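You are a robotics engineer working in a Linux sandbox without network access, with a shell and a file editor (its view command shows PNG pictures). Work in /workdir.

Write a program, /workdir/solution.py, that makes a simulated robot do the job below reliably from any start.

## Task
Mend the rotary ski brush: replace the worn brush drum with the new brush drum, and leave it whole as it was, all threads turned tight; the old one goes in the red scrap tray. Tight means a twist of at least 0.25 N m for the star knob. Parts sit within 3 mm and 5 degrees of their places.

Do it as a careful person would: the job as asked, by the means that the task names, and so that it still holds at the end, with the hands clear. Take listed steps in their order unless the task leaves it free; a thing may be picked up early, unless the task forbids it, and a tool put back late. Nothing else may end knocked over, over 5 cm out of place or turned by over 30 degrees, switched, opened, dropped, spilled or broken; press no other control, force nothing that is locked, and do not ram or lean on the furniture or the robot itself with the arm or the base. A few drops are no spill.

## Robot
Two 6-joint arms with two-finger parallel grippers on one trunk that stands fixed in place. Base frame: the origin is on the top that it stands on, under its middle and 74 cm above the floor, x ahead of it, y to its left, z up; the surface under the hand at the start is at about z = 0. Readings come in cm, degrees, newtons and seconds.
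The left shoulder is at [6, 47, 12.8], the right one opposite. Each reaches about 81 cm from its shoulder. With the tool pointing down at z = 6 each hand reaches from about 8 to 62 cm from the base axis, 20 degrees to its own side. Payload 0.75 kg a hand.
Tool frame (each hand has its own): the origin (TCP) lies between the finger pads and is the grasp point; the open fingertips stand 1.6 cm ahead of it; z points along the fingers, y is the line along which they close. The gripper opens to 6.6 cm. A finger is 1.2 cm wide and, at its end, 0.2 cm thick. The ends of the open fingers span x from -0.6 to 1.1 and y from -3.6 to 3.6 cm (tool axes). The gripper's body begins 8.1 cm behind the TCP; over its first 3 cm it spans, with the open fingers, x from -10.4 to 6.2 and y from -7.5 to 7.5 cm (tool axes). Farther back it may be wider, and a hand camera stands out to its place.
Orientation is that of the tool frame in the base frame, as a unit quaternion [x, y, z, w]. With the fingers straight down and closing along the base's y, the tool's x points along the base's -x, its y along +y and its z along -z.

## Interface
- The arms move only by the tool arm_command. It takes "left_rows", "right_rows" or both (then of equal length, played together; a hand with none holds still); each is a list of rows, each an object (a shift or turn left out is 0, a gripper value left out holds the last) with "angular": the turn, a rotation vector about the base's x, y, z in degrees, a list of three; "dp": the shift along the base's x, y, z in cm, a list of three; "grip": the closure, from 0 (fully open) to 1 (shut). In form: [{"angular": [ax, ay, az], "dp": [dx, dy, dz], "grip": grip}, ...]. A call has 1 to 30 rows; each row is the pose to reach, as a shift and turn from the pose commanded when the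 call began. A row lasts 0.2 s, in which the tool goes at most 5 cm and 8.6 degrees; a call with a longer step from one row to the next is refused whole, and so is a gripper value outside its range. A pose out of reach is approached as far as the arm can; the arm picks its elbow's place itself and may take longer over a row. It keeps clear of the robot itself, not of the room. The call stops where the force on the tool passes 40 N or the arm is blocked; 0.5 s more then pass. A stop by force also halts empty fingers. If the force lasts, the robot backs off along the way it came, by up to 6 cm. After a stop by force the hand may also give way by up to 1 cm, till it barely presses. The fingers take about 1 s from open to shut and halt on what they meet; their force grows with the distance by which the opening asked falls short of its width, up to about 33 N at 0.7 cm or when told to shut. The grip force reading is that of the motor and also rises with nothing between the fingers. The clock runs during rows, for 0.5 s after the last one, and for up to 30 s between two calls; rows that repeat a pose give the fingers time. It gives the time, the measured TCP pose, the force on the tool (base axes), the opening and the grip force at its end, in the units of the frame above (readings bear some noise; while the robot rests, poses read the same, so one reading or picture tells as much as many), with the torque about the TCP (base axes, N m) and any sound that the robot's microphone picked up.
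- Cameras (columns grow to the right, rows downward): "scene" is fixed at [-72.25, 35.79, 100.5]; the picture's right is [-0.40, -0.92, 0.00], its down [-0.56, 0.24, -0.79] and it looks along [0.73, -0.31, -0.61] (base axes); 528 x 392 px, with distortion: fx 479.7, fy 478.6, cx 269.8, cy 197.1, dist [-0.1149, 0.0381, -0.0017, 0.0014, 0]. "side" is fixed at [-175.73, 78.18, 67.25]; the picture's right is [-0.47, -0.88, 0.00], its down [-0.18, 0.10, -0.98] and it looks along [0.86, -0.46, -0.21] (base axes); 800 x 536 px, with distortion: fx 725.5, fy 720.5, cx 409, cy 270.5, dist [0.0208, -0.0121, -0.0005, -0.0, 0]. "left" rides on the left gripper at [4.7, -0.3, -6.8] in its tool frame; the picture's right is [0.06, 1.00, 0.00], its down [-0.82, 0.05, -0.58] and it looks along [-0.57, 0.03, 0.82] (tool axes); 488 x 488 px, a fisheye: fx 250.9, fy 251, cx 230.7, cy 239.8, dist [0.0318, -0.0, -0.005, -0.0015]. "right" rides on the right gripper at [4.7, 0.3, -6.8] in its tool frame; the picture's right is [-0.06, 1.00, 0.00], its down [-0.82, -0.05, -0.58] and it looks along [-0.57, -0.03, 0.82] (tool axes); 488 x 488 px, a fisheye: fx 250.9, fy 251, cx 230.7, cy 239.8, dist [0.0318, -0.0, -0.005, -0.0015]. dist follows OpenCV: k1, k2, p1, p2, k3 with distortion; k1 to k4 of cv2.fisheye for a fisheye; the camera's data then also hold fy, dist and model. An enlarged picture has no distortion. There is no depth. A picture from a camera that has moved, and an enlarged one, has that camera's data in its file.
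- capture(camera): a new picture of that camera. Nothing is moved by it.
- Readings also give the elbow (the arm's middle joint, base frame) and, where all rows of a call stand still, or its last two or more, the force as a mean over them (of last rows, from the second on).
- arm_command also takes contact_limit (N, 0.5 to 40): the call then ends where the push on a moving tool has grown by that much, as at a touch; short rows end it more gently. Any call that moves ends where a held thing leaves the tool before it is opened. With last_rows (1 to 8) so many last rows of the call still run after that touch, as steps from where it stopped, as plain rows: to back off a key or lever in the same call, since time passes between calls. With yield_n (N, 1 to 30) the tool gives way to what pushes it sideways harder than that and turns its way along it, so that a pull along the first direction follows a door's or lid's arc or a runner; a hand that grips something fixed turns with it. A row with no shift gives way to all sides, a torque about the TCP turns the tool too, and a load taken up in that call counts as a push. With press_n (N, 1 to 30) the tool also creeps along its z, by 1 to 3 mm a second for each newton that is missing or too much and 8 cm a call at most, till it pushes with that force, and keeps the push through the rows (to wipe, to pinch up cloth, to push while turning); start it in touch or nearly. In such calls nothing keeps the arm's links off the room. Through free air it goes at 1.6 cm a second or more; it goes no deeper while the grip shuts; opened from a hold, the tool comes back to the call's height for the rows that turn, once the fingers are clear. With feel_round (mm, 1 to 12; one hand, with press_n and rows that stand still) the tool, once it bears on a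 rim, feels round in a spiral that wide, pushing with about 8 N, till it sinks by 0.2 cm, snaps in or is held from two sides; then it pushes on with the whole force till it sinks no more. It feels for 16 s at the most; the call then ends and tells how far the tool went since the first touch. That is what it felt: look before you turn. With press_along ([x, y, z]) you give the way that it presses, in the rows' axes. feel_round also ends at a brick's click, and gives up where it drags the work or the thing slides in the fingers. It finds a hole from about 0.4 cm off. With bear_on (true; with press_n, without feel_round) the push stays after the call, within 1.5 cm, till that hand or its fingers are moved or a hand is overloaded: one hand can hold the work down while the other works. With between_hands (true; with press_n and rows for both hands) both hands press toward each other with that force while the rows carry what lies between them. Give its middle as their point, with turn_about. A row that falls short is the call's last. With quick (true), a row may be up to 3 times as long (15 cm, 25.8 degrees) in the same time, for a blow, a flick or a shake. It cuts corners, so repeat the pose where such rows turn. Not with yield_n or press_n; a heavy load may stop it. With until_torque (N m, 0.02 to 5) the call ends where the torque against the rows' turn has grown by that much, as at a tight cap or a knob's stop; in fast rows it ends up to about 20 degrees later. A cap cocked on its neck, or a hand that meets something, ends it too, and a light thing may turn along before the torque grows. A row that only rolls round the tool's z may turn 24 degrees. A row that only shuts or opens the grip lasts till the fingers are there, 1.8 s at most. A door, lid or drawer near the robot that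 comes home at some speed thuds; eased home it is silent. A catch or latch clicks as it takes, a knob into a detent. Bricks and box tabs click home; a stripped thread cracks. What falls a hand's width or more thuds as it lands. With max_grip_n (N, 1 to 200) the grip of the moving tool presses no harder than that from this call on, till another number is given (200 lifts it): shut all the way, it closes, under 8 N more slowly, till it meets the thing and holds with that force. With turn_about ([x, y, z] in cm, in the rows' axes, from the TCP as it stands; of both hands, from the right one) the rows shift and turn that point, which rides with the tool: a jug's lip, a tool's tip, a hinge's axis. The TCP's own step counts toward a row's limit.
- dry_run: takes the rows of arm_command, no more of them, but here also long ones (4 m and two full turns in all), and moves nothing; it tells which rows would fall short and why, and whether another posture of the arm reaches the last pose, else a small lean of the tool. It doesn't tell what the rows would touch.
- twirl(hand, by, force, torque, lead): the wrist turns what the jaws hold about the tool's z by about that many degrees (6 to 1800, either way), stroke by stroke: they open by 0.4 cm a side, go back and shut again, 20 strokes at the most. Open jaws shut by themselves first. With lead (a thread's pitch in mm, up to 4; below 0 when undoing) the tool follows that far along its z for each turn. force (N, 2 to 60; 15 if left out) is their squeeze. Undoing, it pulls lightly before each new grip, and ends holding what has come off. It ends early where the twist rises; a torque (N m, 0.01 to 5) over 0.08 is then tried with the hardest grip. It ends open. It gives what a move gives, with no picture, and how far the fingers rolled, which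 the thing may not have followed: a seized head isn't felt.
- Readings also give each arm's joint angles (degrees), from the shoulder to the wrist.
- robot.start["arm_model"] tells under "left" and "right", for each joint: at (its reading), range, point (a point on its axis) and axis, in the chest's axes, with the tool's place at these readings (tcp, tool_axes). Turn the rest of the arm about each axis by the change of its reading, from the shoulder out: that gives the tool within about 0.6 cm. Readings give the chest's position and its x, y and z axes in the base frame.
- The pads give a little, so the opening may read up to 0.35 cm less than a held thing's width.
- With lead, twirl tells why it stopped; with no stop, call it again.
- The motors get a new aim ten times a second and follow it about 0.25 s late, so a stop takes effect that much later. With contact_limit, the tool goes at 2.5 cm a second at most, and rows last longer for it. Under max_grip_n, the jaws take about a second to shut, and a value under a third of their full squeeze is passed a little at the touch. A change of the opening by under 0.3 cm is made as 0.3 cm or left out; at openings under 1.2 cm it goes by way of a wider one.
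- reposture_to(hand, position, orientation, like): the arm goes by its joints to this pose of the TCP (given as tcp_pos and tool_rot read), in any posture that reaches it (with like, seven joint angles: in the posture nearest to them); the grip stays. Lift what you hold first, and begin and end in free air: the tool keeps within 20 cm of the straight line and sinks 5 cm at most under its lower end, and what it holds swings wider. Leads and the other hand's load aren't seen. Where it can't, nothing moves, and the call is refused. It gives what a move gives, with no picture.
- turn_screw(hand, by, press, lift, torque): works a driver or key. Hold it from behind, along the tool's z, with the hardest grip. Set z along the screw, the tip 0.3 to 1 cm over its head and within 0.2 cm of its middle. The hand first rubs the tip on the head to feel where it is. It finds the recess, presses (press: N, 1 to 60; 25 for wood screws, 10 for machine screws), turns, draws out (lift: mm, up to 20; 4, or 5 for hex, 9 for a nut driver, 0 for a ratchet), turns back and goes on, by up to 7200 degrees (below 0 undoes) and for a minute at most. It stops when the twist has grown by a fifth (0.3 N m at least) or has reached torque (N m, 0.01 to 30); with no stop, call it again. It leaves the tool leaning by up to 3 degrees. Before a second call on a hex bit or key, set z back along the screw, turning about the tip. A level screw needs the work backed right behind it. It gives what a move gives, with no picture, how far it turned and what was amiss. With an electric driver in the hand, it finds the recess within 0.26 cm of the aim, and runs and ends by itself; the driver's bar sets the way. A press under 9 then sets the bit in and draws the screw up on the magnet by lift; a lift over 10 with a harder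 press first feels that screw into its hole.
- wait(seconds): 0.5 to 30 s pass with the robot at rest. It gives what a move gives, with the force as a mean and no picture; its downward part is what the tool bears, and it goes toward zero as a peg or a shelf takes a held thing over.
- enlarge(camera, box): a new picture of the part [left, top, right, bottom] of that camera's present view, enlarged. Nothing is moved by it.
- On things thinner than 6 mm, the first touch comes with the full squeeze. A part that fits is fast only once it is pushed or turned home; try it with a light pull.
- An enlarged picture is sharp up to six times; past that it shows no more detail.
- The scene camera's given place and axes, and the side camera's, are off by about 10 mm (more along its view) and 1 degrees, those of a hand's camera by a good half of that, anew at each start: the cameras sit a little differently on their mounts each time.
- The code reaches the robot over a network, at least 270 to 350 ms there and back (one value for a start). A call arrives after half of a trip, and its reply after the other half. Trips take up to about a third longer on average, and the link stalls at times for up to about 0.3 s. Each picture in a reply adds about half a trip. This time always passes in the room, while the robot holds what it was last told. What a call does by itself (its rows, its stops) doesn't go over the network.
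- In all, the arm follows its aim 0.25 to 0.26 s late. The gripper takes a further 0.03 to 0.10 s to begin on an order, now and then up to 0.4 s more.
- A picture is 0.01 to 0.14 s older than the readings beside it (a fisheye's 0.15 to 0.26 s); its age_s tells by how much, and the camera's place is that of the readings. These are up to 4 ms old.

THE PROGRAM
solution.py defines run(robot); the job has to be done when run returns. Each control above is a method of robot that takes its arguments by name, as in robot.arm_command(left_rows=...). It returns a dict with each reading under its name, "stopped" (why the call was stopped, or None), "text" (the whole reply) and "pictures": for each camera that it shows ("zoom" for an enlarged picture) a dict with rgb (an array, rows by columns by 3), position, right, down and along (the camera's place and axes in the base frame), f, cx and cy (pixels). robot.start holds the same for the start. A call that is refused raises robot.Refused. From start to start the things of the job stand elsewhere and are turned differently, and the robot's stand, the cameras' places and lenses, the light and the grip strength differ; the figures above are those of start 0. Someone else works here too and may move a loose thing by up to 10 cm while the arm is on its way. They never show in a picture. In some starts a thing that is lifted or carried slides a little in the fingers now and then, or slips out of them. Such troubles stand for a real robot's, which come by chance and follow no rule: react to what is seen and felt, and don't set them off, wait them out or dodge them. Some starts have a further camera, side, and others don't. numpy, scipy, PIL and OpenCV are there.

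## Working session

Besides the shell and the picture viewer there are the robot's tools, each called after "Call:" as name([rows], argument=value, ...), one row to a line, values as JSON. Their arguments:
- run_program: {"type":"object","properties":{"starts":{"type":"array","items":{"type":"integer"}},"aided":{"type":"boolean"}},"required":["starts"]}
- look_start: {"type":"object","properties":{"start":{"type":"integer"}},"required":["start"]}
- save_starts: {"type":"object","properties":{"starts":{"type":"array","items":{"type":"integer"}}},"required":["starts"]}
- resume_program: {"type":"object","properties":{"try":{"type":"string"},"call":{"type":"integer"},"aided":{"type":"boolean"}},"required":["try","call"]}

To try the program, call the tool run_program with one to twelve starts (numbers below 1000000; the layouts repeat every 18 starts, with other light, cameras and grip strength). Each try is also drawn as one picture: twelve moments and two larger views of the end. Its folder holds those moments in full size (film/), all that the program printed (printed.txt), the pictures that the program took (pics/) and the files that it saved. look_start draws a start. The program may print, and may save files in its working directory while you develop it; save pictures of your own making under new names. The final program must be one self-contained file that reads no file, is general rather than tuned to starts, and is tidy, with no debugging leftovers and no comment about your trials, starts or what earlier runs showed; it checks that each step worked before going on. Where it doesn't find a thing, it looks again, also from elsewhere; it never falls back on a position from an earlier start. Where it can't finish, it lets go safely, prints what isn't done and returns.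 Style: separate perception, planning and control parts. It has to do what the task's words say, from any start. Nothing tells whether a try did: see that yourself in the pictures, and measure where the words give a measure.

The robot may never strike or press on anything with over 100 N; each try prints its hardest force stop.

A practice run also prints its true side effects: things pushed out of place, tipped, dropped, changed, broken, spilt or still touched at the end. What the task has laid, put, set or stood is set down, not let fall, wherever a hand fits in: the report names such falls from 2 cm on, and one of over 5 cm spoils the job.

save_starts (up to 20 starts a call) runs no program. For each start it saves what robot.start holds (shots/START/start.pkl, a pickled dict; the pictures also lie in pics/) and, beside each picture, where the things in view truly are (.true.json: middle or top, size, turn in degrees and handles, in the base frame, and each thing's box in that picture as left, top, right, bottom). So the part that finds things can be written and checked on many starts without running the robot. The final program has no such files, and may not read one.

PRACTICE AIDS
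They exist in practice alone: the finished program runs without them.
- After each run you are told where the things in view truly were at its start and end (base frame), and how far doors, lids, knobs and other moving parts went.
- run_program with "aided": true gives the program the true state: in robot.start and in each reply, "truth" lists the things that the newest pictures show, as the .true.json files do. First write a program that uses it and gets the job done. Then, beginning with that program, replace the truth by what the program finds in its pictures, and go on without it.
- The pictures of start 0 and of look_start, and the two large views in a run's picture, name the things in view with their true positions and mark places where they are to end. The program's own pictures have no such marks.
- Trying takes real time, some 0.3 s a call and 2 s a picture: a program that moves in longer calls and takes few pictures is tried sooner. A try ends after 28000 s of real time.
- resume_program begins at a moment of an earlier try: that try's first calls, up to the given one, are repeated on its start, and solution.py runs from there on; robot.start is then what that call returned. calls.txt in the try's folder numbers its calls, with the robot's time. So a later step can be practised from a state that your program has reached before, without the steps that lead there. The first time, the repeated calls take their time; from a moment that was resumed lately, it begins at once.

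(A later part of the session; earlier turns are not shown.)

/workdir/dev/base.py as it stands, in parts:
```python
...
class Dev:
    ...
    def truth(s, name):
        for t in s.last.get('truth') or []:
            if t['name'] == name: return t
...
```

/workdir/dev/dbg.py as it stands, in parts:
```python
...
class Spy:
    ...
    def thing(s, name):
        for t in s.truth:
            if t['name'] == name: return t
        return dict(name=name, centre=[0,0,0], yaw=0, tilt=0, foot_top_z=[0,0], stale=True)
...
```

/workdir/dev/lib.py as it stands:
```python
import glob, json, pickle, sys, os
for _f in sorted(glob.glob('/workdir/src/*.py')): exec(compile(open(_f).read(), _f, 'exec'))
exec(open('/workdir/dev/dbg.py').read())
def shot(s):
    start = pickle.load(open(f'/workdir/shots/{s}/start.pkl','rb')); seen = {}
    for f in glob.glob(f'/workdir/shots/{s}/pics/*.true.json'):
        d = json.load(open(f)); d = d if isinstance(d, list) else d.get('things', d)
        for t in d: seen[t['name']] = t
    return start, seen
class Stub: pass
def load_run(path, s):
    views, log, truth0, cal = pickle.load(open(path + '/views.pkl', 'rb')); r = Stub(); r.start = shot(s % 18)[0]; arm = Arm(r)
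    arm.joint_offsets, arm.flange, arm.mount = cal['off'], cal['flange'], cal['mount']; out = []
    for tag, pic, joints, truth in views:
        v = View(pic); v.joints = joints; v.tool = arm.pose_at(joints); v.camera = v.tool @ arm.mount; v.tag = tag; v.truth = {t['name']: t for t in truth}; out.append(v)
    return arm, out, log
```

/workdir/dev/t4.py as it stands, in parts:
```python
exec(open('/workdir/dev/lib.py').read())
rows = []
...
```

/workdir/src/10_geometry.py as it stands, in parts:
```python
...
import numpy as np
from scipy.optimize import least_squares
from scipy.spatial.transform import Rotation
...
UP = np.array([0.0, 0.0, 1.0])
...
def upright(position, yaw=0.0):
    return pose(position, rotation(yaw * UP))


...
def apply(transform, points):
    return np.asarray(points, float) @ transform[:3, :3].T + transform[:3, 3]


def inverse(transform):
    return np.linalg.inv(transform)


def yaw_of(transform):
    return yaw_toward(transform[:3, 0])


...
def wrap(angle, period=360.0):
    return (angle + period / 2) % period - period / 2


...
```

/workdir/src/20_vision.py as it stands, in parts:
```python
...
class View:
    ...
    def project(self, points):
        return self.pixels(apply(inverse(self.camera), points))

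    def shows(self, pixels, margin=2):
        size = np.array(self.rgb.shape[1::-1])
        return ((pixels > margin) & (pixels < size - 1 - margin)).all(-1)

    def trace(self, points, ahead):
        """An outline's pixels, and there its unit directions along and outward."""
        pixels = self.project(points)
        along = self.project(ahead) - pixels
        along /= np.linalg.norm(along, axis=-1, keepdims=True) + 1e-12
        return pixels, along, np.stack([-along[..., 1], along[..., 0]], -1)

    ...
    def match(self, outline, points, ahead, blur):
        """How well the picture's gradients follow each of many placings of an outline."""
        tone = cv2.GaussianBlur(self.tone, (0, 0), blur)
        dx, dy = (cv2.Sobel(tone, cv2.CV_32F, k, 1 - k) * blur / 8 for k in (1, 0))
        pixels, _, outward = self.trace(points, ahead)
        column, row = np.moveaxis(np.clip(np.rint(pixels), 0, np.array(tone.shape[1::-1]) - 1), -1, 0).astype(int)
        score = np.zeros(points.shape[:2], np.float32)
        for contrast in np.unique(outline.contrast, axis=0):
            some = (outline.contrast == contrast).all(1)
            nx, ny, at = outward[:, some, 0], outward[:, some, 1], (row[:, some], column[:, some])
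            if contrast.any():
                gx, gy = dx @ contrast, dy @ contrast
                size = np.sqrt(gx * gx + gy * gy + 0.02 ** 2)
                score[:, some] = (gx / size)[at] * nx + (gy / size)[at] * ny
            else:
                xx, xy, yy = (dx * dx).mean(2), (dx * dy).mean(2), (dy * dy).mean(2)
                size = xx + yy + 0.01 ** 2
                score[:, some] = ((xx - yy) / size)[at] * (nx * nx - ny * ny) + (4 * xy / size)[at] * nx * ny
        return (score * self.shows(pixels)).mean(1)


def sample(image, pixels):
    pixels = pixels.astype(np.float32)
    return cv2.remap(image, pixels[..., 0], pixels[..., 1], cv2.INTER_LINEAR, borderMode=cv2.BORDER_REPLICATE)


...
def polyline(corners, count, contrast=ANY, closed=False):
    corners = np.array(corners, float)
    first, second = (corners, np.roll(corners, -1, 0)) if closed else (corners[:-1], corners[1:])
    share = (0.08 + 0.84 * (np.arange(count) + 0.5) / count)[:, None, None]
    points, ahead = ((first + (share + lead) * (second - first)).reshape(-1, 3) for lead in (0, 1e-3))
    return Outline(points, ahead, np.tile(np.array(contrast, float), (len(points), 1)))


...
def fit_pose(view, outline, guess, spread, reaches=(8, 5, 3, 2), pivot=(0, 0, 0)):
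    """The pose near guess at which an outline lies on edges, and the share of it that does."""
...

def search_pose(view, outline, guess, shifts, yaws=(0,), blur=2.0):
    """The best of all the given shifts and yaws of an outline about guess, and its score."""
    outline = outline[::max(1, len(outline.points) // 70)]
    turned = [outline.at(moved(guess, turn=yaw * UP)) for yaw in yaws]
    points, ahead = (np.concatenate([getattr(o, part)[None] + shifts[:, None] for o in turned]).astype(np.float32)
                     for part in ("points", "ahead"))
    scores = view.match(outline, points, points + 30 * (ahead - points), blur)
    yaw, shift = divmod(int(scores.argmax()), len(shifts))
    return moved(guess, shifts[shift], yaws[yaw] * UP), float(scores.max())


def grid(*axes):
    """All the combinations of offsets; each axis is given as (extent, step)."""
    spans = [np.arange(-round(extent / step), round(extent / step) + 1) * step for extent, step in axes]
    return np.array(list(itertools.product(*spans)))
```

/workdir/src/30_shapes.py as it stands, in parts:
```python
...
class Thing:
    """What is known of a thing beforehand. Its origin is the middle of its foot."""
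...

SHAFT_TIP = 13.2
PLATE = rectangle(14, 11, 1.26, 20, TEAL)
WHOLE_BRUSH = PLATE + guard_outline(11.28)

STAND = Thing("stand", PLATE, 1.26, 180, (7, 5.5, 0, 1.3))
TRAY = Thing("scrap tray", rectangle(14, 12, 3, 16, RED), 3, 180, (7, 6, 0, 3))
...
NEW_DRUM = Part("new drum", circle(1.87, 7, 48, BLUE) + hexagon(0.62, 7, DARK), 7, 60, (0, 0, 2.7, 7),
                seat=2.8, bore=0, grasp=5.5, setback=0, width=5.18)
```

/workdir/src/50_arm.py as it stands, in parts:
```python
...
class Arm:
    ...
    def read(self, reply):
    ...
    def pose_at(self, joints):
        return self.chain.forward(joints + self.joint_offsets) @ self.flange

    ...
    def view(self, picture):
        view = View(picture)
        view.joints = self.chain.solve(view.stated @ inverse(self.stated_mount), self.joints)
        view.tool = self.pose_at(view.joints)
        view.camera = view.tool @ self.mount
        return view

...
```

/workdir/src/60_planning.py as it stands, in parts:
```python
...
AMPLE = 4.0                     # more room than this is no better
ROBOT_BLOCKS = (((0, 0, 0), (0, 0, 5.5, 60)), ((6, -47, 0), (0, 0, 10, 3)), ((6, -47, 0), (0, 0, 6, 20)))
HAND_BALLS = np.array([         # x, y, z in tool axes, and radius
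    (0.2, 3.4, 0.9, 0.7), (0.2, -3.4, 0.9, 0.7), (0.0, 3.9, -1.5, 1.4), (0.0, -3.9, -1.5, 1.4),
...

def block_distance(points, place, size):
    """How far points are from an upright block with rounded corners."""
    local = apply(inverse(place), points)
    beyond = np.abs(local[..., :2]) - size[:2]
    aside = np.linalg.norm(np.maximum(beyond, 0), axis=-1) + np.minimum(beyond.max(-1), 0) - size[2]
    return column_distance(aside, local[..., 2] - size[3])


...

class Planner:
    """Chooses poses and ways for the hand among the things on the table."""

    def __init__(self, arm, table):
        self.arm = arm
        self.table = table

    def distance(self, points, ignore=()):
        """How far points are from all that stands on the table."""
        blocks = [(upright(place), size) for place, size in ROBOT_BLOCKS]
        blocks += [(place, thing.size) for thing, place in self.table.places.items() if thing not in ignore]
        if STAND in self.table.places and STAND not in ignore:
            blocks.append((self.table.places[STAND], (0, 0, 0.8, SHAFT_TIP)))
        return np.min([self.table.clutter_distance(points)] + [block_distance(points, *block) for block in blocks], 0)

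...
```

View /workdir/tmp/m.png

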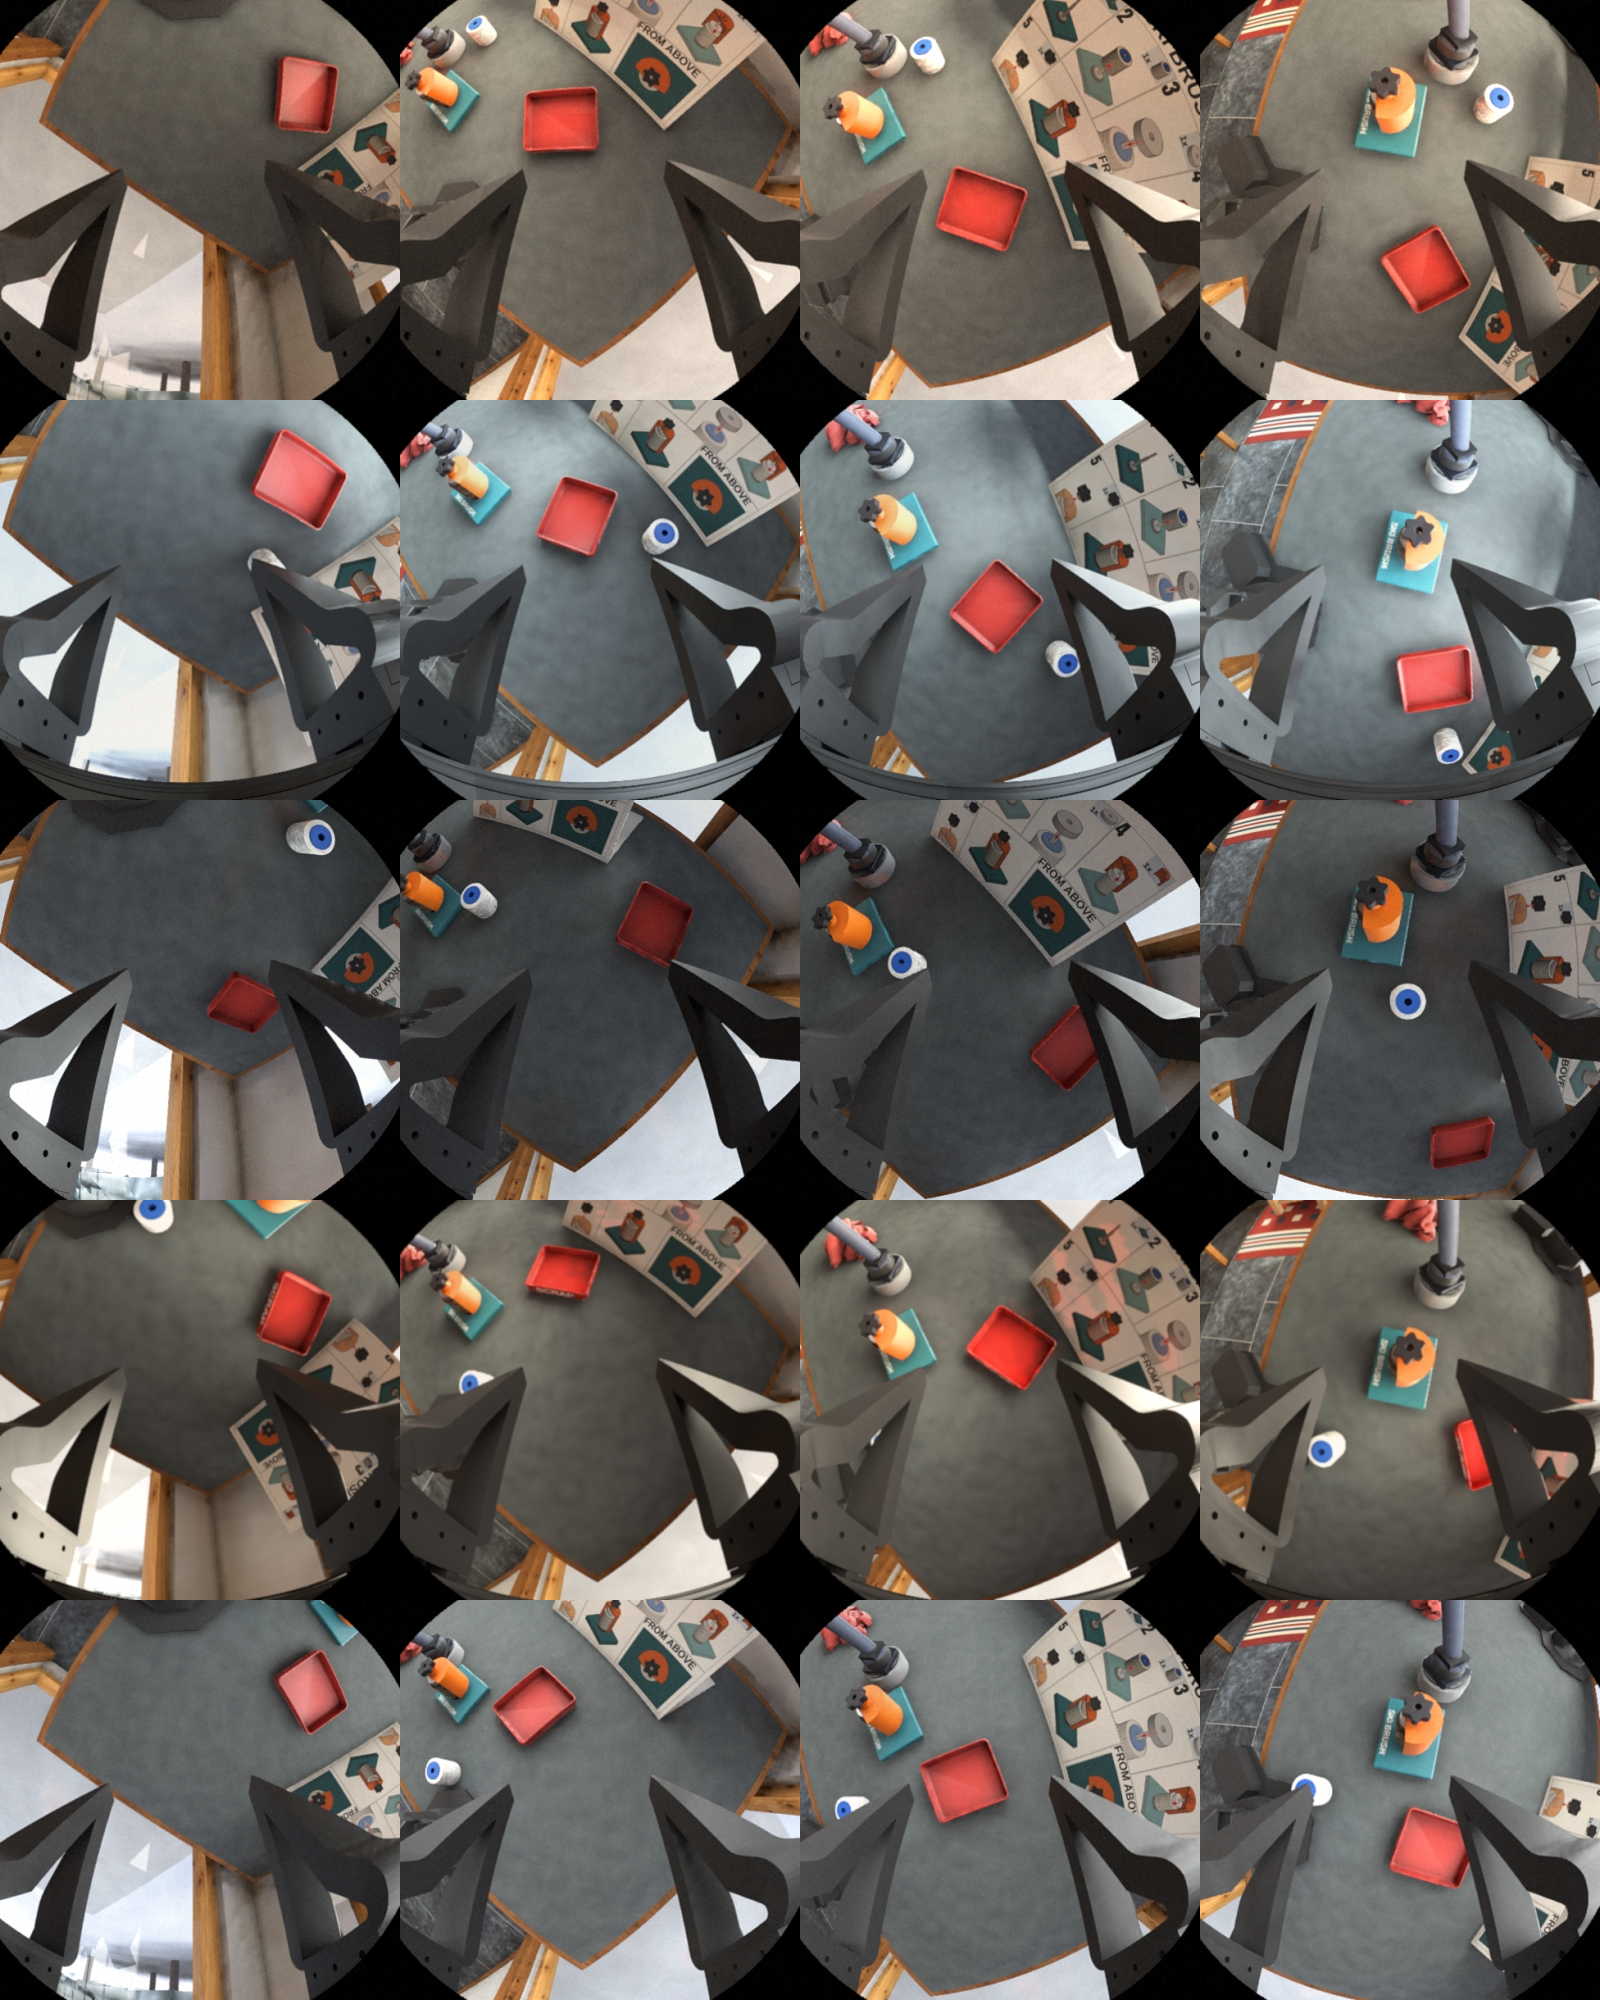

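```bash
cd /workdir; cat > src/35_finding.py <<'EOF'
# =============================================================================
# Perception: finding things, and the bare top between them
# =============================================================================

MAP_CORNER = np.array([-15.0, -90.0])
MAP_SIZE = (95, 120)            # cells of 1 cm
CLUTTER_HEIGHT = 28.0           # what is neither bare top nor a known thing is taken to be this tall
FINGER_CORNERS = ((0.74, 0, 1.6), (-0.26, 0, 1.6), (-3.0, 0.7, -6.0), (-3.0, 4, -6.0), (1.9, 2.1, -2.6), (2.6, 3.5, -5.5))


def finger_pixels(view):
    """The pixels that the fingers cover."""
    mask = np.zeros(view.rgb.shape[:2], np.uint8)
    corners = np.array(FINGER_CORNERS) + (0, view.opening / 2, 0)
    edges = np.concatenate([np.linspace(a, b, 8) for a, b in itertools.combinations(corners, 2)])
    for side in (1, -1):
        pixels = view.project(apply(view.tool, edges * (1, side, 1)))
        cv2.fillConvexPoly(mask, cv2.convexHull(pixels.astype(np.int32)), 1)
    return cv2.dilate(mask, np.ones((13, 13), np.uint8)) > 0


def bare_pixels(view):
    """The pixels that show the bare top: the largest region without edges."""
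    tone = cv2.GaussianBlur(view.tone, (0, 0), 1.0)
    slope = np.hypot(*(cv2.Sobel(tone, cv2.CV_32F, k, 1 - k) / 8 for k in (0, 1))).max(2)
    smooth = (slope < 0.022) & ~finger_pixels(view) & (view.rgb.max(2) > 12)
    smooth = cv2.morphologyEx(smooth.astype(np.uint8), cv2.MORPH_OPEN, np.ones((5, 5), np.uint8))
    _, labels, stats, _ = cv2.connectedComponentsWithStats(smooth, connectivity=4)
    return labels == 1 + stats[1:, cv2.CC_STAT_AREA].argmax()


def block_distance(points, place, size):
    """How far points are from an upright block with rounded corners."""
    local = apply(inverse(place), points)
    beyond = np.abs(local[..., :2]) - size[:2]
    aside = np.linalg.norm(np.maximum(beyond, 0), axis=-1) + np.minimum(beyond.max(-1), 0) - size[2]
    return column_distance(aside, local[..., 2] - size[3])


def column_distance(aside, above):
    return np.hypot(np.maximum(aside, 0), np.maximum(above, 0)) + np.minimum(np.maximum(aside, above), 0)


def signed_distance(mask):
    return distance_transform_edt(~mask) - distance_transform_edt(mask)


class Table:
    """Where the known things stand, and a map of what else takes up room."""

    def __init__(self):
        self.places = {}
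        self.cells = np.dstack([np.moveaxis(np.indices(MAP_SIZE), 0, -1) + MAP_CORNER, np.zeros(MAP_SIZE)])
        self.bare = np.zeros(MAP_SIZE, bool)
        self.clutter = np.zeros(MAP_SIZE)

    def map_bare(self, views):
        self.bare[:] = False
        for view in views:
            pixels = view.project(self.cells)
            self.bare |= view.shows(pixels) & (sample(bare_pixels(view).astype(np.float32), pixels) > 0.5)

    def map_clutter(self):
        blocks = ROBOT_BLOCKS + [(place, thing.size) for thing, place in self.places.items()]
        known = np.any([block_distance(self.cells + 0.5 * UP, *block) < 3.5 for block in blocks], 0)
        cores = signed_distance(~self.bare & ~known) < -3.5
        self.clutter = signed_distance(cores) - 3.0

    def clutter_distance(self, points):
        aside = map_coordinates(self.clutter, np.moveaxis(points[..., :2] - MAP_CORNER, -1, 0), order=1, mode="nearest")
        return column_distance(aside, points[..., 2] - CLUTTER_HEIGHT)

    def spots(self, step):
        """Points on the top, this far apart, where a thing could stand."""
        points = grid((50, step), (60, step), (0, 1)) + np.r_[MAP_CORNER + np.array(MAP_SIZE) / 2, 0]
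        return points[map_coordinates(signed_distance(self.bare), (points[:, :2] - MAP_CORNER).T, order=1, cval=99) < 9]


def yaws_of(thing, step):
    return np.arange(0, thing.period, step) if thing.period else (0,)


def find_thing(thing, views, table):
    """The thing's pose, as the wide pictures agree on it, or None."""
    step = np.clip(max(thing.size[:3]) / 4.5, 0.5, 1.5)
    outline = thing.outline[thing.outline.points[:, 2] >= thing.face - 0.1]
    near = grid((1.5, 0.25), (1.5, 0.25), (0, 1))
    sightings = []
    for first in views:
        guess, _ = search_pose(first, outline, np.eye(4), table.spots(step), yaws_of(thing, 15), blur=3 * step)
        checks = [search_pose(view, outline, guess, near, (-6, -3, 0, 3, 6), blur=1.2) for view in views]
        best = int(np.argmax([score for _, score in checks]))
        sightings.append((sum(max(score, 0) ** 3 for _, score in checks), *checks[best], views[best]))
    _, guess, score, view = max(sightings, key=lambda sighting: sighting[0])
    place, share = fit_pose(view, outline, guess, (1, 1, 0.01, 0.01, 0.01, 10), (4, 3, 2))
    return place if min(score, share) > 0.55 else None


EOF
python3 - <<'EOF'
s = open('/workdir/src/60_planning.py').read()
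a = s.index('def block_distance'); b = s.index('class Planner')
s = s[:a] + s[b:]
a = s.index('ROBOT_BLOCKS ='); b = s.index('HAND_BALLS')
s = s[:a] + s[b:]
s = s.replace("""        blocks = [(upright(place), size) for place, size in ROBOT_BLOCKS]
        blocks += [(place""", "        blocks = ROBOT_BLOCKS + [(place")
open('/workdir/src/60_planning.py','w').write(s)
s = open('/workdir/src/30_shapes.py').read()
s = s.replace("SHAFT_TIP = 13.2\n", """ROBOT_BLOCKS = [(upright((0, 0, 0)), (0, 0, 5.5, 60)),              # the trunk
                (upright((6, -47, 0)), (0, 0, 10, 3)), (upright((6, -47, 0)), (0, 0, 6, 20))]   # the arm's foot
SHAFT_TIP = 13.2
""")
s = s.replace('STAND = Thing("stand", PLATE, 1.26, 180,', 'STAND = Thing("stand", WHOLE_BRUSH, 1.26, 360,')
open('/workdir/src/30_shapes.py','w').write(s)
s = open('/workdir/src/10_geometry.py').read()
s = s.replace("from scipy.optimize", "from scipy.ndimage import distance_transform_edt, map_coordinates\nfrom scipy.optimize")
open('/workdir/src/10_geometry.py','w').write(s)
s = open('/workdir/src/50_arm.py').read()
s = s.replace("        view.tool = self.pose_at(view.joints)\n", "        view.opening = self.opening\n        view.tool = self.pose_at(view.joints)\n")
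open('/workdir/src/50_arm.py','w').write(s)
s = open('/workdir/dev/lib.py').read()
s = s.replace("v.tag = tag;", "v.tag = tag; v.opening = 6.6;")
open('/workdir/dev/lib.py','w').write(s)
EOF
cat > dev/t5.py <<'EOF'
exec(open('/workdir/dev/lib.py').read())
import time
rows = []; maps = []
for s in (18,20,22,24,25,30,34,35):
    arm, views, log = load_run(f'runs/024_start{s}', s); truth = views[-1].truth; views = views[:4]
    tb = Table(); t0 = time.time(); tb.map_bare(views); txt = ''
    for th, n in ((STAND, 'star knob'), (NEW_DRUM, 'new brush drum'), (TRAY, 'red scrap tray')):
        T = find_thing(th, views, tb)
        if T is None: txt += f' {n} NONE'; continue
        tb.places[th] = T; txt += f" | {T[:2,3]-truth[n]['centre'][:2]} {wrap(yaw_of(T)-truth[n]['yaw'], th.period):.0f} {time.time()-t0:.1f}s"
    tb.map_clutter(); print(s, txt)
    row = []
    for v in views:
        im = v.rgb[:,:,::-1].copy(); b = bare_pixels(v); im[b] = im[b]*0.6 + [0,70,0]; f = finger_pixels(v); im[f] = im[f]*0.7+[0,0,70]; row.append(cv2.resize(im, (300,300), interpolation=cv2.INTER_AREA))
    m = np.zeros(MAP_SIZE+(3,), np.uint8); m[tb.bare] = (0,120,0); m[tb.clutter < 0] += np.array((0,0,200), np.uint8)
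    if 'leaflet' in truth:
        d = block_distance(tb.cells+UP, upright(np.r_[truth['leaflet']['centre'][:2],0], truth['leaflet']['yaw']), (21,9.7,0,26)); m[np.abs(d)<0.5] = 255
    row.append(cv2.resize(m[::-1,::-1], (379,300), interpolation=cv2.INTER_NEAREST)); rows.append(np.hstack(row))
cv2.imwrite('tmp/m.png', np.vstack(rows[:4])); cv2.imwrite('tmp/m2.png', np.vstack(rows[4:]))
EOF
python3 dev/t5.py
```

```text
18  star knob NONE | [ 1.24 -0.63] 28 26.1s | [ 0.24 -1.06] -1 32.0s
20  | [-0.29 -0.22] -1 12.8s | [-0.64 -0.67] -8 29.6s | [-0.55 -0.59] -1 36.4s
22  star knob NONE | [ 1.76 -0.87] 5 27.2s | [ 1.12 -1.09] -1 32.3s
24  | [0.26 0.15] -1 10.4s | [-0.2   0.01] -23 20.9s | [ 0.49 -0.17] 1 25.3s
25  | [-0.38  0.33] 0 9.8s | [-0.22  0.38] 29 20.2s | [-0.68  0.55] 0 24.7s
30  star knob NONE | [ 0.45 -1.19] -4 18.6s | [-0.15 -1.22] -3 23.2s
34  star knob NONE | [0.21 0.43] 21 23.7s | [-0.26 -0.1 ] -0 32.2s
35  | [-0.58 -0.23] -1 17.8s | [-0.61 -0.43] 2 36.2s | [-0.91 -0.38] -1 43.3s
```

View /workdir/tmp/m.png

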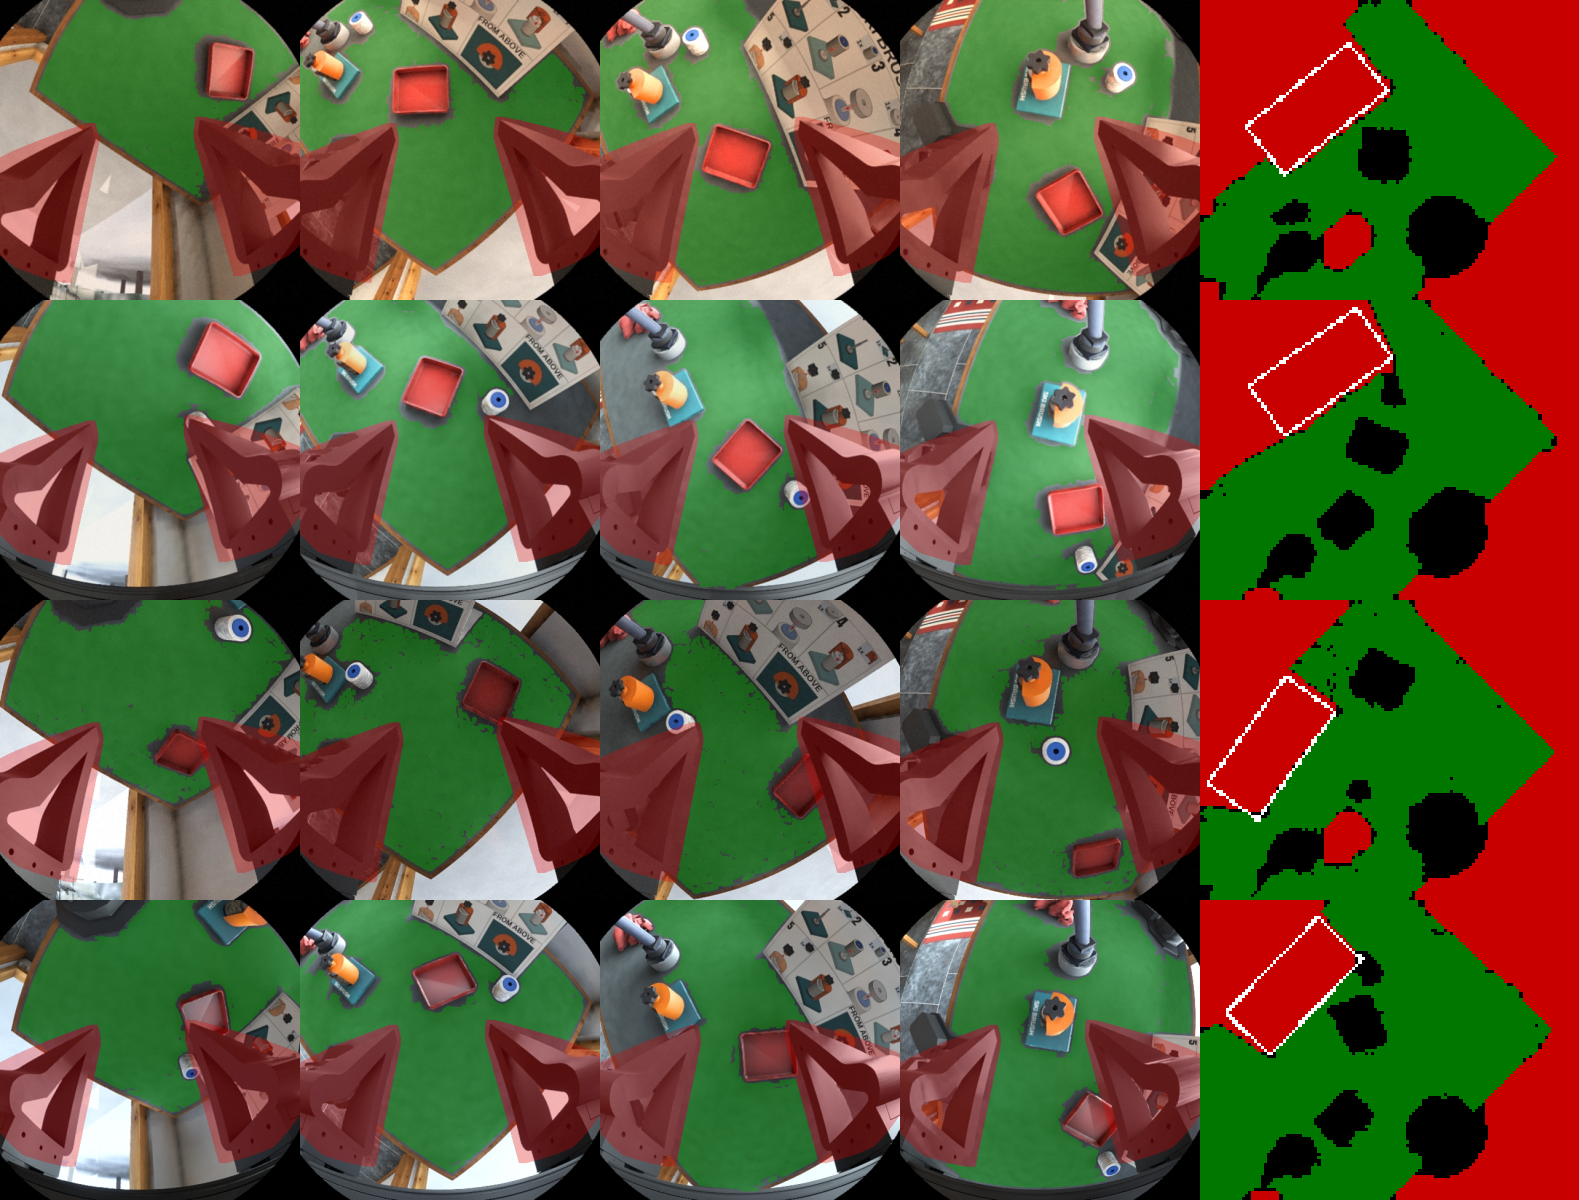

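```bash
cd /workdir; python3 - <<'EOF'
s = open('/workdir/src/35_finding.py').read()
s = s.replace("smooth = (slope < 0.022) &", "smooth = (slope < max(0.02, 4.5 * np.percentile(slope[view.rgb.max(2) > 25], 25))) &")
a = s.index('    def spots(')
s = s[:a] + '''    def spots(self, view, thing, step):
        """Points on the top, this far apart, where the picture allows that the thing stands."""
        points = grid((50, step), (60, step), (0, 1)) + np.r_[MAP_CORNER + np.array(MAP_SIZE) / 2, 0]
        near_bare = map_coordinates(signed_distance(self.bare), (points[:, :2] - MAP_CORNER).T, order=1, cval=99)
        pixels = view.project(points + thing.face * UP)
        taken = sample(np.float32(bare_pixels(view) | finger_pixels(view)), pixels[:, None])[:, 0] < 0.5
        return points[(near_bare < 1.5 + max(thing.size[:3])) & view.shows(pixels) & taken]


def yaws_of(thing, step):
    return np.arange(0, thing.period, step) if thing.period else (0,)


def find_thing(thing, views, table):
    """The thing's pose, as the wide pictures agree on it, or None."""
    step = np.clip(max(thing.size[:3]) / 4.5, 0.5, 1.5)
    near = grid((1.5, 0.25), (1.5, 0.25), (0, 1))
    sightings = []
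    for first in views:
        spots = table.spots(first, thing, step)
        guess, _ = search_pose(first, thing.outline, np.eye(4), spots, yaws_of(thing, 15), blur=3 * step, count=32)
        checks = [search_pose(view, thing.outline, guess, near, (-5, 0, 5), blur=1.2) for view in views]
        best = int(np.argmax([score for _, score in checks]))
        sightings.append((sum(max(score, 0) ** 3 for _, score in checks), *checks[best], views[best]))
        if DEBUG: print('     ', thing.name, len(spots), guess[:2,3], round(yaw_of(guess)), [round(c[1],2) for c in checks])
    _, guess, score, view = max(sightings, key=lambda sighting: sighting[0])
    place, share = fit_pose(view, thing.outline, guess, (1, 1, 0.01, 0.01, 0.01, 10), (4, 3, 2))
    if DEBUG: print('   ', score, share)
    return place if min(score, share) > 0.55 else None


'''
open('/workdir/src/35_finding.py','w').write(s)
s = open('/workdir/src/20_vision.py').read()
s = s.replace("yaws=(0,), blur=2.0):", "yaws=(0,), blur=2.0, count=70):").replace("len(outline.points) // 70)]", "len(outline.points) // count)]")
open('/workdir/src/20_vision.py','w').write(s)
EOF
sed -i 's/^import time/import time; DEBUG = len(sys.argv) > 1/' dev/t5.py; python3 dev/t5.py 1 | cut -c1-120 | head -70
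```

```text
      stand 742 [ 38.5 -13.5] -105 [0.56, 0.36, 0.25, 0.3]
      stand 1083 [ 11.5 -21. ] 165 [0.05, 0.54, 0.27, 0.21]
      stand 896 [  4.  -16.5] -45 [0.09, 0.56, 0.69, 0.58]
      stand 822 [  4.  -16.5] -45 [0.09, 0.56, 0.69, 0.58]
    0.6869204640388489 0.4647887323943662Traceback (most recent call last):
  File "/workdir/dev/t5.py", line 8, in <module>
    T = find_thing(th, views, tb)
  File "/workdir/src/35_finding.py", line 92, in find_thing
    spots = table.spots(first, thing, step)
  File "/workdir/src/35_finding.py", line 78, in spots
    taken = sample(np.float32(bare_pixels(view) | finger_pixels(view)), pixels[:, None])[:, 0] < 0.5
            ~~~~~~^^^^^^^^^^^^^^^^^^^^^^^^^^^^^^^^^^^^^^^^^^^^^^^^^^^^^^^^^^^^^^^^^^^^^^
  File "/workdir/src/20_vision.py", line 91, in sample
    return cv2.remap(image, pixels[..., 0], pixels[..., 1], cv2.INTER_LINEAR, borderMode=cv2.BORDER_REPLICATE)
           ~~~~~~~~~^^^^^^^^^^^^^^^^^^^^^^^^^^^^^^^^^^^^^^^^^^^^^^^^^^^^^^^^^^^^^^^^^^^^^^^^^^^^^^^^^^^^^^^^^^
cv2.error: OpenCV(4.12.0) /io/opencv/modules/imgproc/src/imgwarp.cpp:1713: error: (-215:Assertion failed) dst.cols < SHRT_MAX && dst.rows < SHRT_MAX && src.cols < SHRT_MAX && src.rows < SHRT_MAX in function 'remap'
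```

```bash
cd /workdir; python3 - <<'EOF'
s = open('/workdir/src/35_finding.py').read()
s = s.replace("""            pixels = view.project(self.cells)
            self.bare |= view.shows(pixels) & (sample(bare_pixels(view).astype(np.float32), pixels) > 0.5)
""", """            self.bare |= view.within(bare_pixels(view), self.cells)
""")
s = s.replace("""        pixels = view.project(points + thing.face * UP)
        taken = sample(np.float32(bare_pixels(view) | finger_pixels(view)), pixels[:, None])[:, 0] < 0.5
        return points[(near_bare < 1.5 + max(thing.size[:3])) & view.shows(pixels) & taken]
""", """        taken = view.within(~bare_pixels(view) & ~finger_pixels(view), points + thing.face * UP)
        return points[taken & (near_bare < 1.5 + max(thing.size[:3]))]
""")
s = s.replace("return place if min(score, share) > 0.55 else None", "return place if score > 0.5 else None")
open('/workdir/src/35_finding.py','w').write(s)
s = open('/workdir/src/20_vision.py').read()
s = s.replace("""    def trace(self""", """    def index(self, pixels):
        column, row = np.moveaxis(np.clip(np.rint(pixels), 0, np.array(self.rgb.shape[1::-1]) - 1), -1, 0).astype(int)
        return row, column

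    def within(self, mask, points):
        pixels = self.project(points)
        return self.shows(pixels) & mask[self.index(pixels)]

    def trace(self""")
s = s.replace("        column, row = np.moveaxis(np.clip(np.rint(pixels), 0, np.array(tone.shape[1::-1]) - 1), -1, 0).astype(int)\n", "        row, column = self.index(pixels)\n")
open('/workdir/src/20_vision.py','w').write(s)
EOF
python3 dev/t5.py 1 | cut -c1-120 > tmp/o.txt; head -32 tmp/o.txt; grep -v '^ ' tmp/o.txt; grep '^    [0-9]' tmp/o.txt | awk '{printf "%.2f/%.2f ", $1, $2}'
```

```text
      stand 740 [ 38.5 -13.5] -105 [0.56, 0.36, 0.25, 0.3]
      stand 1080 [ 11.5 -21. ] 165 [0.05, 0.54, 0.27, 0.21]
      stand 894 [  4.  -16.5] -45 [0.09, 0.56, 0.69, 0.58]
      stand 823 [  4.  -16.5] -45 [0.09, 0.56, 0.69, 0.58]
    0.6869204640388489 0.4647887323943662
      new drum 3757 [ 39.7 -16.8] 0 [0.62, 0.59, 0.35, 0.22]
      new drum 5713 [13.3 -0.6] 30 [0.0, 0.95, 0.97, 0.97]
      new drum 4086 [13.3 -0.6] 15 [0.0, 0.96, 0.98, 0.97]
      new drum 4720 [13.3 -0.6] 0 [0.0, 0.96, 0.98, 0.97]
    0.975361704826355 0.8888888888888888
      scrap tray 778 [ 31.  -28.5] 90 [0.72, 0.7, 0.56, 0.56]
      scrap tray 1132 [ 31.  -28.5] 0 [0.99, 0.99, 0.99, 0.99]
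      scrap tray 894 [ 31.  -28.5] 0 [0.99, 0.99, 0.99, 0.99]
      scrap tray 856 [ 31. -27.] 0 [0.99, 0.99, 0.99, 0.99]
    0.9941014647483826 0.8125
18  | [0.77 0.08] -1 3.0s | [ 1.19 -0.68] -22 5.4s | [ 0.24 -1.06] -1 7.0s
      stand 566 [ 34. -27.] 75 [0.42, 0.38, 0.11, 0.15]
      stand 957 [ 10.  -16.5] -45 [0.01, 0.52, 0.67, 0.79]
      stand 1093 [ 10.  -16.5] -45 [0.01, 0.52, 0.67, 0.79]
      stand 1031 [ 10.  -16.5] -45 [0.01, 0.52, 0.67, 0.79]
    0.7875367999076843 0.704225352112676
      new drum 2815 [ 46.9 -10.8] 0 [0.64, 0.56, 0.55, 0.13]
      new drum 4842 [ 49.3 -31.2] 45 [0.22, 0.98, 0.98, 0.97]
      new drum 5996 [ 49.3 -31.2] 0 [0.22, 0.98, 0.98, 0.97]
      new drum 5434 [ 49.3 -31.2] 0 [0.22, 0.98, 0.98, 0.97]
    0.978643000125885 0.8055555555555556
      scrap tray 558 [ 34.  -25.5] 150 [0.54, 0.62, 0.7, 0.9]
      scrap tray 978 [ 34.  -25.5] 150 [0.54, 0.62, 0.7, 0.9]
      scrap tray 1145 [ 34.  -25.5] 150 [0.54, 0.62, 0.7, 0.9]
      scrap tray 1043 [ 34.  -25.5] 150 [0.54, 0.62, 0.7, 0.9]
    0.9025392532348633 0.484375
20  | [-0.29 -0.22] -1 2.9s | [-0.63 -0.67] -9 5.4s | [0.03 0.02] 89 7.0s
18  | [0.77 0.08] -1 3.0s | [ 1.19 -0.68] -22 5.4s | [ 0.24 -1.06] -1 7.0s
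20  | [-0.29 -0.22] -1 2.9s | [-0.63 -0.67] -9 5.4s | [0.03 0.02] 89 7.0s
22  | [1.68 0.07] 3 2.8s | [ 1.76 -0.87] 5 5.2s | [0.63 0.54] 89 6.8s
24  | [0.26 0.15] -1 2.9s | [-0.21  0.01] -24 5.4s | [1.07 1.15] -89 6.8s
25  | [-0.38  0.32] 0 2.7s | [-0.21  0.38] 29 5.0s | [-0.68  0.55] 0 6.5s
30  | [ 0.38 -0.59] -2 2.7s | [ 0.45 -1.19] -4 5.1s | [-0.13 -1.24] -3 6.5s
34  | [0.15 0.29] -1 2.7s | [0.21 0.45] -28 4.9s | [-0.26 -0.1 ] -0 6.4s
35  | [-0.58 -0.23] -1 2.9s | [-0.6  -0.43] -21 5.0s | [-0.91 -0.38] -1 6.3s
0.69/0.46 0.98/0.89 0.99/0.81 0.79/0.70 0.98/0.81 0.90/0.48 0.77/0.55 0.98/0.97 0.81/0.75 0.79/0.72 0.98/0.92 0.73/0.50 0.79/0.61 0.98/0.67 0.99/0.98 0.83/0.67 0.99/1.00 0.99/0.73 0.64/0.40 0.98/0.89 0.99/1.00 0.85/0.65 0.98/1.00 0.99/0.98 
```

```bash
cd /workdir; python3 - <<'EOF'
s = open('/workdir/src/20_vision.py').read()
s = s.replace("""    share = (0.08 + 0.84 * (np.arange(count) + 0.5) / count)[:, None, None]
    points, ahead = ((first + (share + lead) * (second - first)).reshape(-1, 3) for lead in (0, 1e-3))
""", """    share = (0.08 + 0.84 * (np.arange(count) + 0.5) / count)[:, None]
    points, ahead = ((first[:, None] + (share + lead) * (second - first)[:, None]).reshape(-1, 3) for lead in (0, 1e-3))
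""")
open('/workdir/src/20_vision.py','w').write(s)
EOF
sed -i 's/yaws_of(thing, 15)/yaws_of(thing, 10)/; s/blur=3 \* step, count=32/blur=3 * step, count=28/' src/35_finding.py
python3 dev/t5.py 1 | cut -c1-120 > tmp/o.txt; grep -v '^ ' tmp/o.txt; grep '^    [0-9]' tmp/o.txt | awk '{printf "%.2f/%.2f ", $1, $2}'; echo; grep '  stand' tmp/o.txt
```

```text
18  | [ 0.62 -0.41] -1 3.1s | [ 1.2  -0.67] -27 5.9s | [ 0.24 -1.06] -1 7.7s
20  | [-0.29 -0.22] -1 3.0s | [-0.64 -0.66] -14 5.6s | [-0.55 -0.59] -1 7.4s
22  | [ 1.68 -0.42] -1 2.9s | [ 1.75 -0.87] 25 6.0s | [ 1.12 -1.09] -1 8.1s
24  | [0.26 0.15] -1 3.5s | [-0.21  0.01] -24 6.7s | [ 0.48 -0.16] 1 8.6s
25  | [-0.39  0.33] 0 3.4s | [-0.01  0.39] 13 6.6s | [-0.68  0.55] 0 8.7s
30  | [1.64 0.6 ] 178 3.2s | [ 0.45 -1.19] -4 6.4s | [-0.16 -1.24] -3 8.1s
34  | [ 0.24 -0.06] 0 3.0s | [0.21 0.45] -28 6.0s | [-0.26 -0.1 ] -0 7.6s
35  | [-0.58 -0.23] -1 3.5s | [-0.61 -0.43] 9 7.0s | [-0.91 -0.38] -1 8.9s
0.68/0.45 0.98/0.88 0.99/0.81 0.75/0.70 0.98/0.81 0.99/1.00 0.78/0.47 0.98/0.94 0.99/0.78 0.75/0.72 0.98/0.92 0.98/0.75 0.76/0.61 0.98/0.67 0.99/0.98 0.62/0.44 0.99/1.00 0.99/0.78 0.67/0.67 0.98/0.89 0.99/1.00 0.77/0.65 0.98/1.00 0.99/0.98 
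      stand 740 [ 38.5 -13.5] -110 [0.41, 0.24, 0.19, 0.18]
      stand 1080 [ 50.5 -19.5] -50 [0.26, 0.68, 0.2, 0.18]
      stand 894 [  4. -15.] 140 [0.05, 0.4, 0.49, 0.46]
      stand 823 [  4.  -16.5] -40 [0.06, 0.65, 0.62, 0.68]
      stand 566 [ 50.5 -15. ] 60 [0.39, 0.23, 0.22, 0.11]
      stand 957 [ 10.  -16.5] -50 [0.02, 0.65, 0.64, 0.75]
      stand 1093 [ 11.5 -15. ] 130 [0.03, 0.47, 0.47, 0.61]
      stand 1031 [ 10.  -16.5] -50 [0.02, 0.65, 0.64, 0.75]
      stand 669 [ 40.  -10.5] 80 [0.49, 0.4, 0.3, 0.21]
      stand 1126 [  8.5 -18. ] 50 [0.07, 0.57, 0.43, 0.32]
      stand 1141 [43. -3.] -30 [0.41, 0.24, 0.66, 0.18]
      stand 694 [  5.5 -16.5] -40 [0.08, 0.68, 0.68, 0.78]
      stand 865 [46.  -4.5] 70 [0.42, 0.27, 0.35, 0.21]
      stand 1004 [ 11.5 -15. ] 140 [0.27, 0.51, 0.46, 0.65]
      stand 1081 [ 13. -15.] 110 [0.36, 0.45, 0.46, 0.35]
      stand 955 [ 11.5 -16.5] -40 [0.45, 0.68, 0.68, 0.75]
      stand 863 [ 56.5 -16.5] 40 [0.41, 0.53, 0.07, 0.16]
      stand 962 [ 10. -15.] -40 [0.34, 0.66, 0.65, 0.76]
      stand 1019 [ 10. -15.] -50 [0.34, 0.66, 0.69, 0.76]
      stand 642 [ 10.  -16.5] -40 [0.34, 0.66, 0.65, 0.76]
      stand 627 [41.5 -6. ] -120 [0.35, 0.08, 0.35, 0.23]
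      stand 984 [ 16.  -22.5] -40 [0.11, 0.63, 0.26, 0.19]
      stand 1143 [ 11.5 -15. ] 130 [0.08, 0.45, 0.41, 0.62]
      stand 594 [ 11.5 -16.5] -150 [0.08, 0.38, 0.28, 0.37]
      stand 880 [ 47.5 -15. ] -150 [0.41, 0.28, 0.2, 0.06]
      stand 1013 [  8.5 -13.5] 40 [0.26, 0.51, 0.4, 0.38]
      stand 908 [70. -9.] 150 [0.05, 0.11, 0.36, 0.03]
      stand 562 [  7. -12.] -40 [0.26, 0.67, 0.55, 0.66]
      stand 795 [ 35.5 -15. ] -110 [0.49, 0.32, 0.23, 0.14]
      stand 1088 [ 11.5 -18. ] 30 [0.18, 0.45, 0.31, 0.3]
      stand 1294 [40. -9.] -40 [0.29, 0.32, 0.49, 0.21]
      stand 648 [ 10.  -16.5] -50 [0.2, 0.66, 0.46, 0.77]
```

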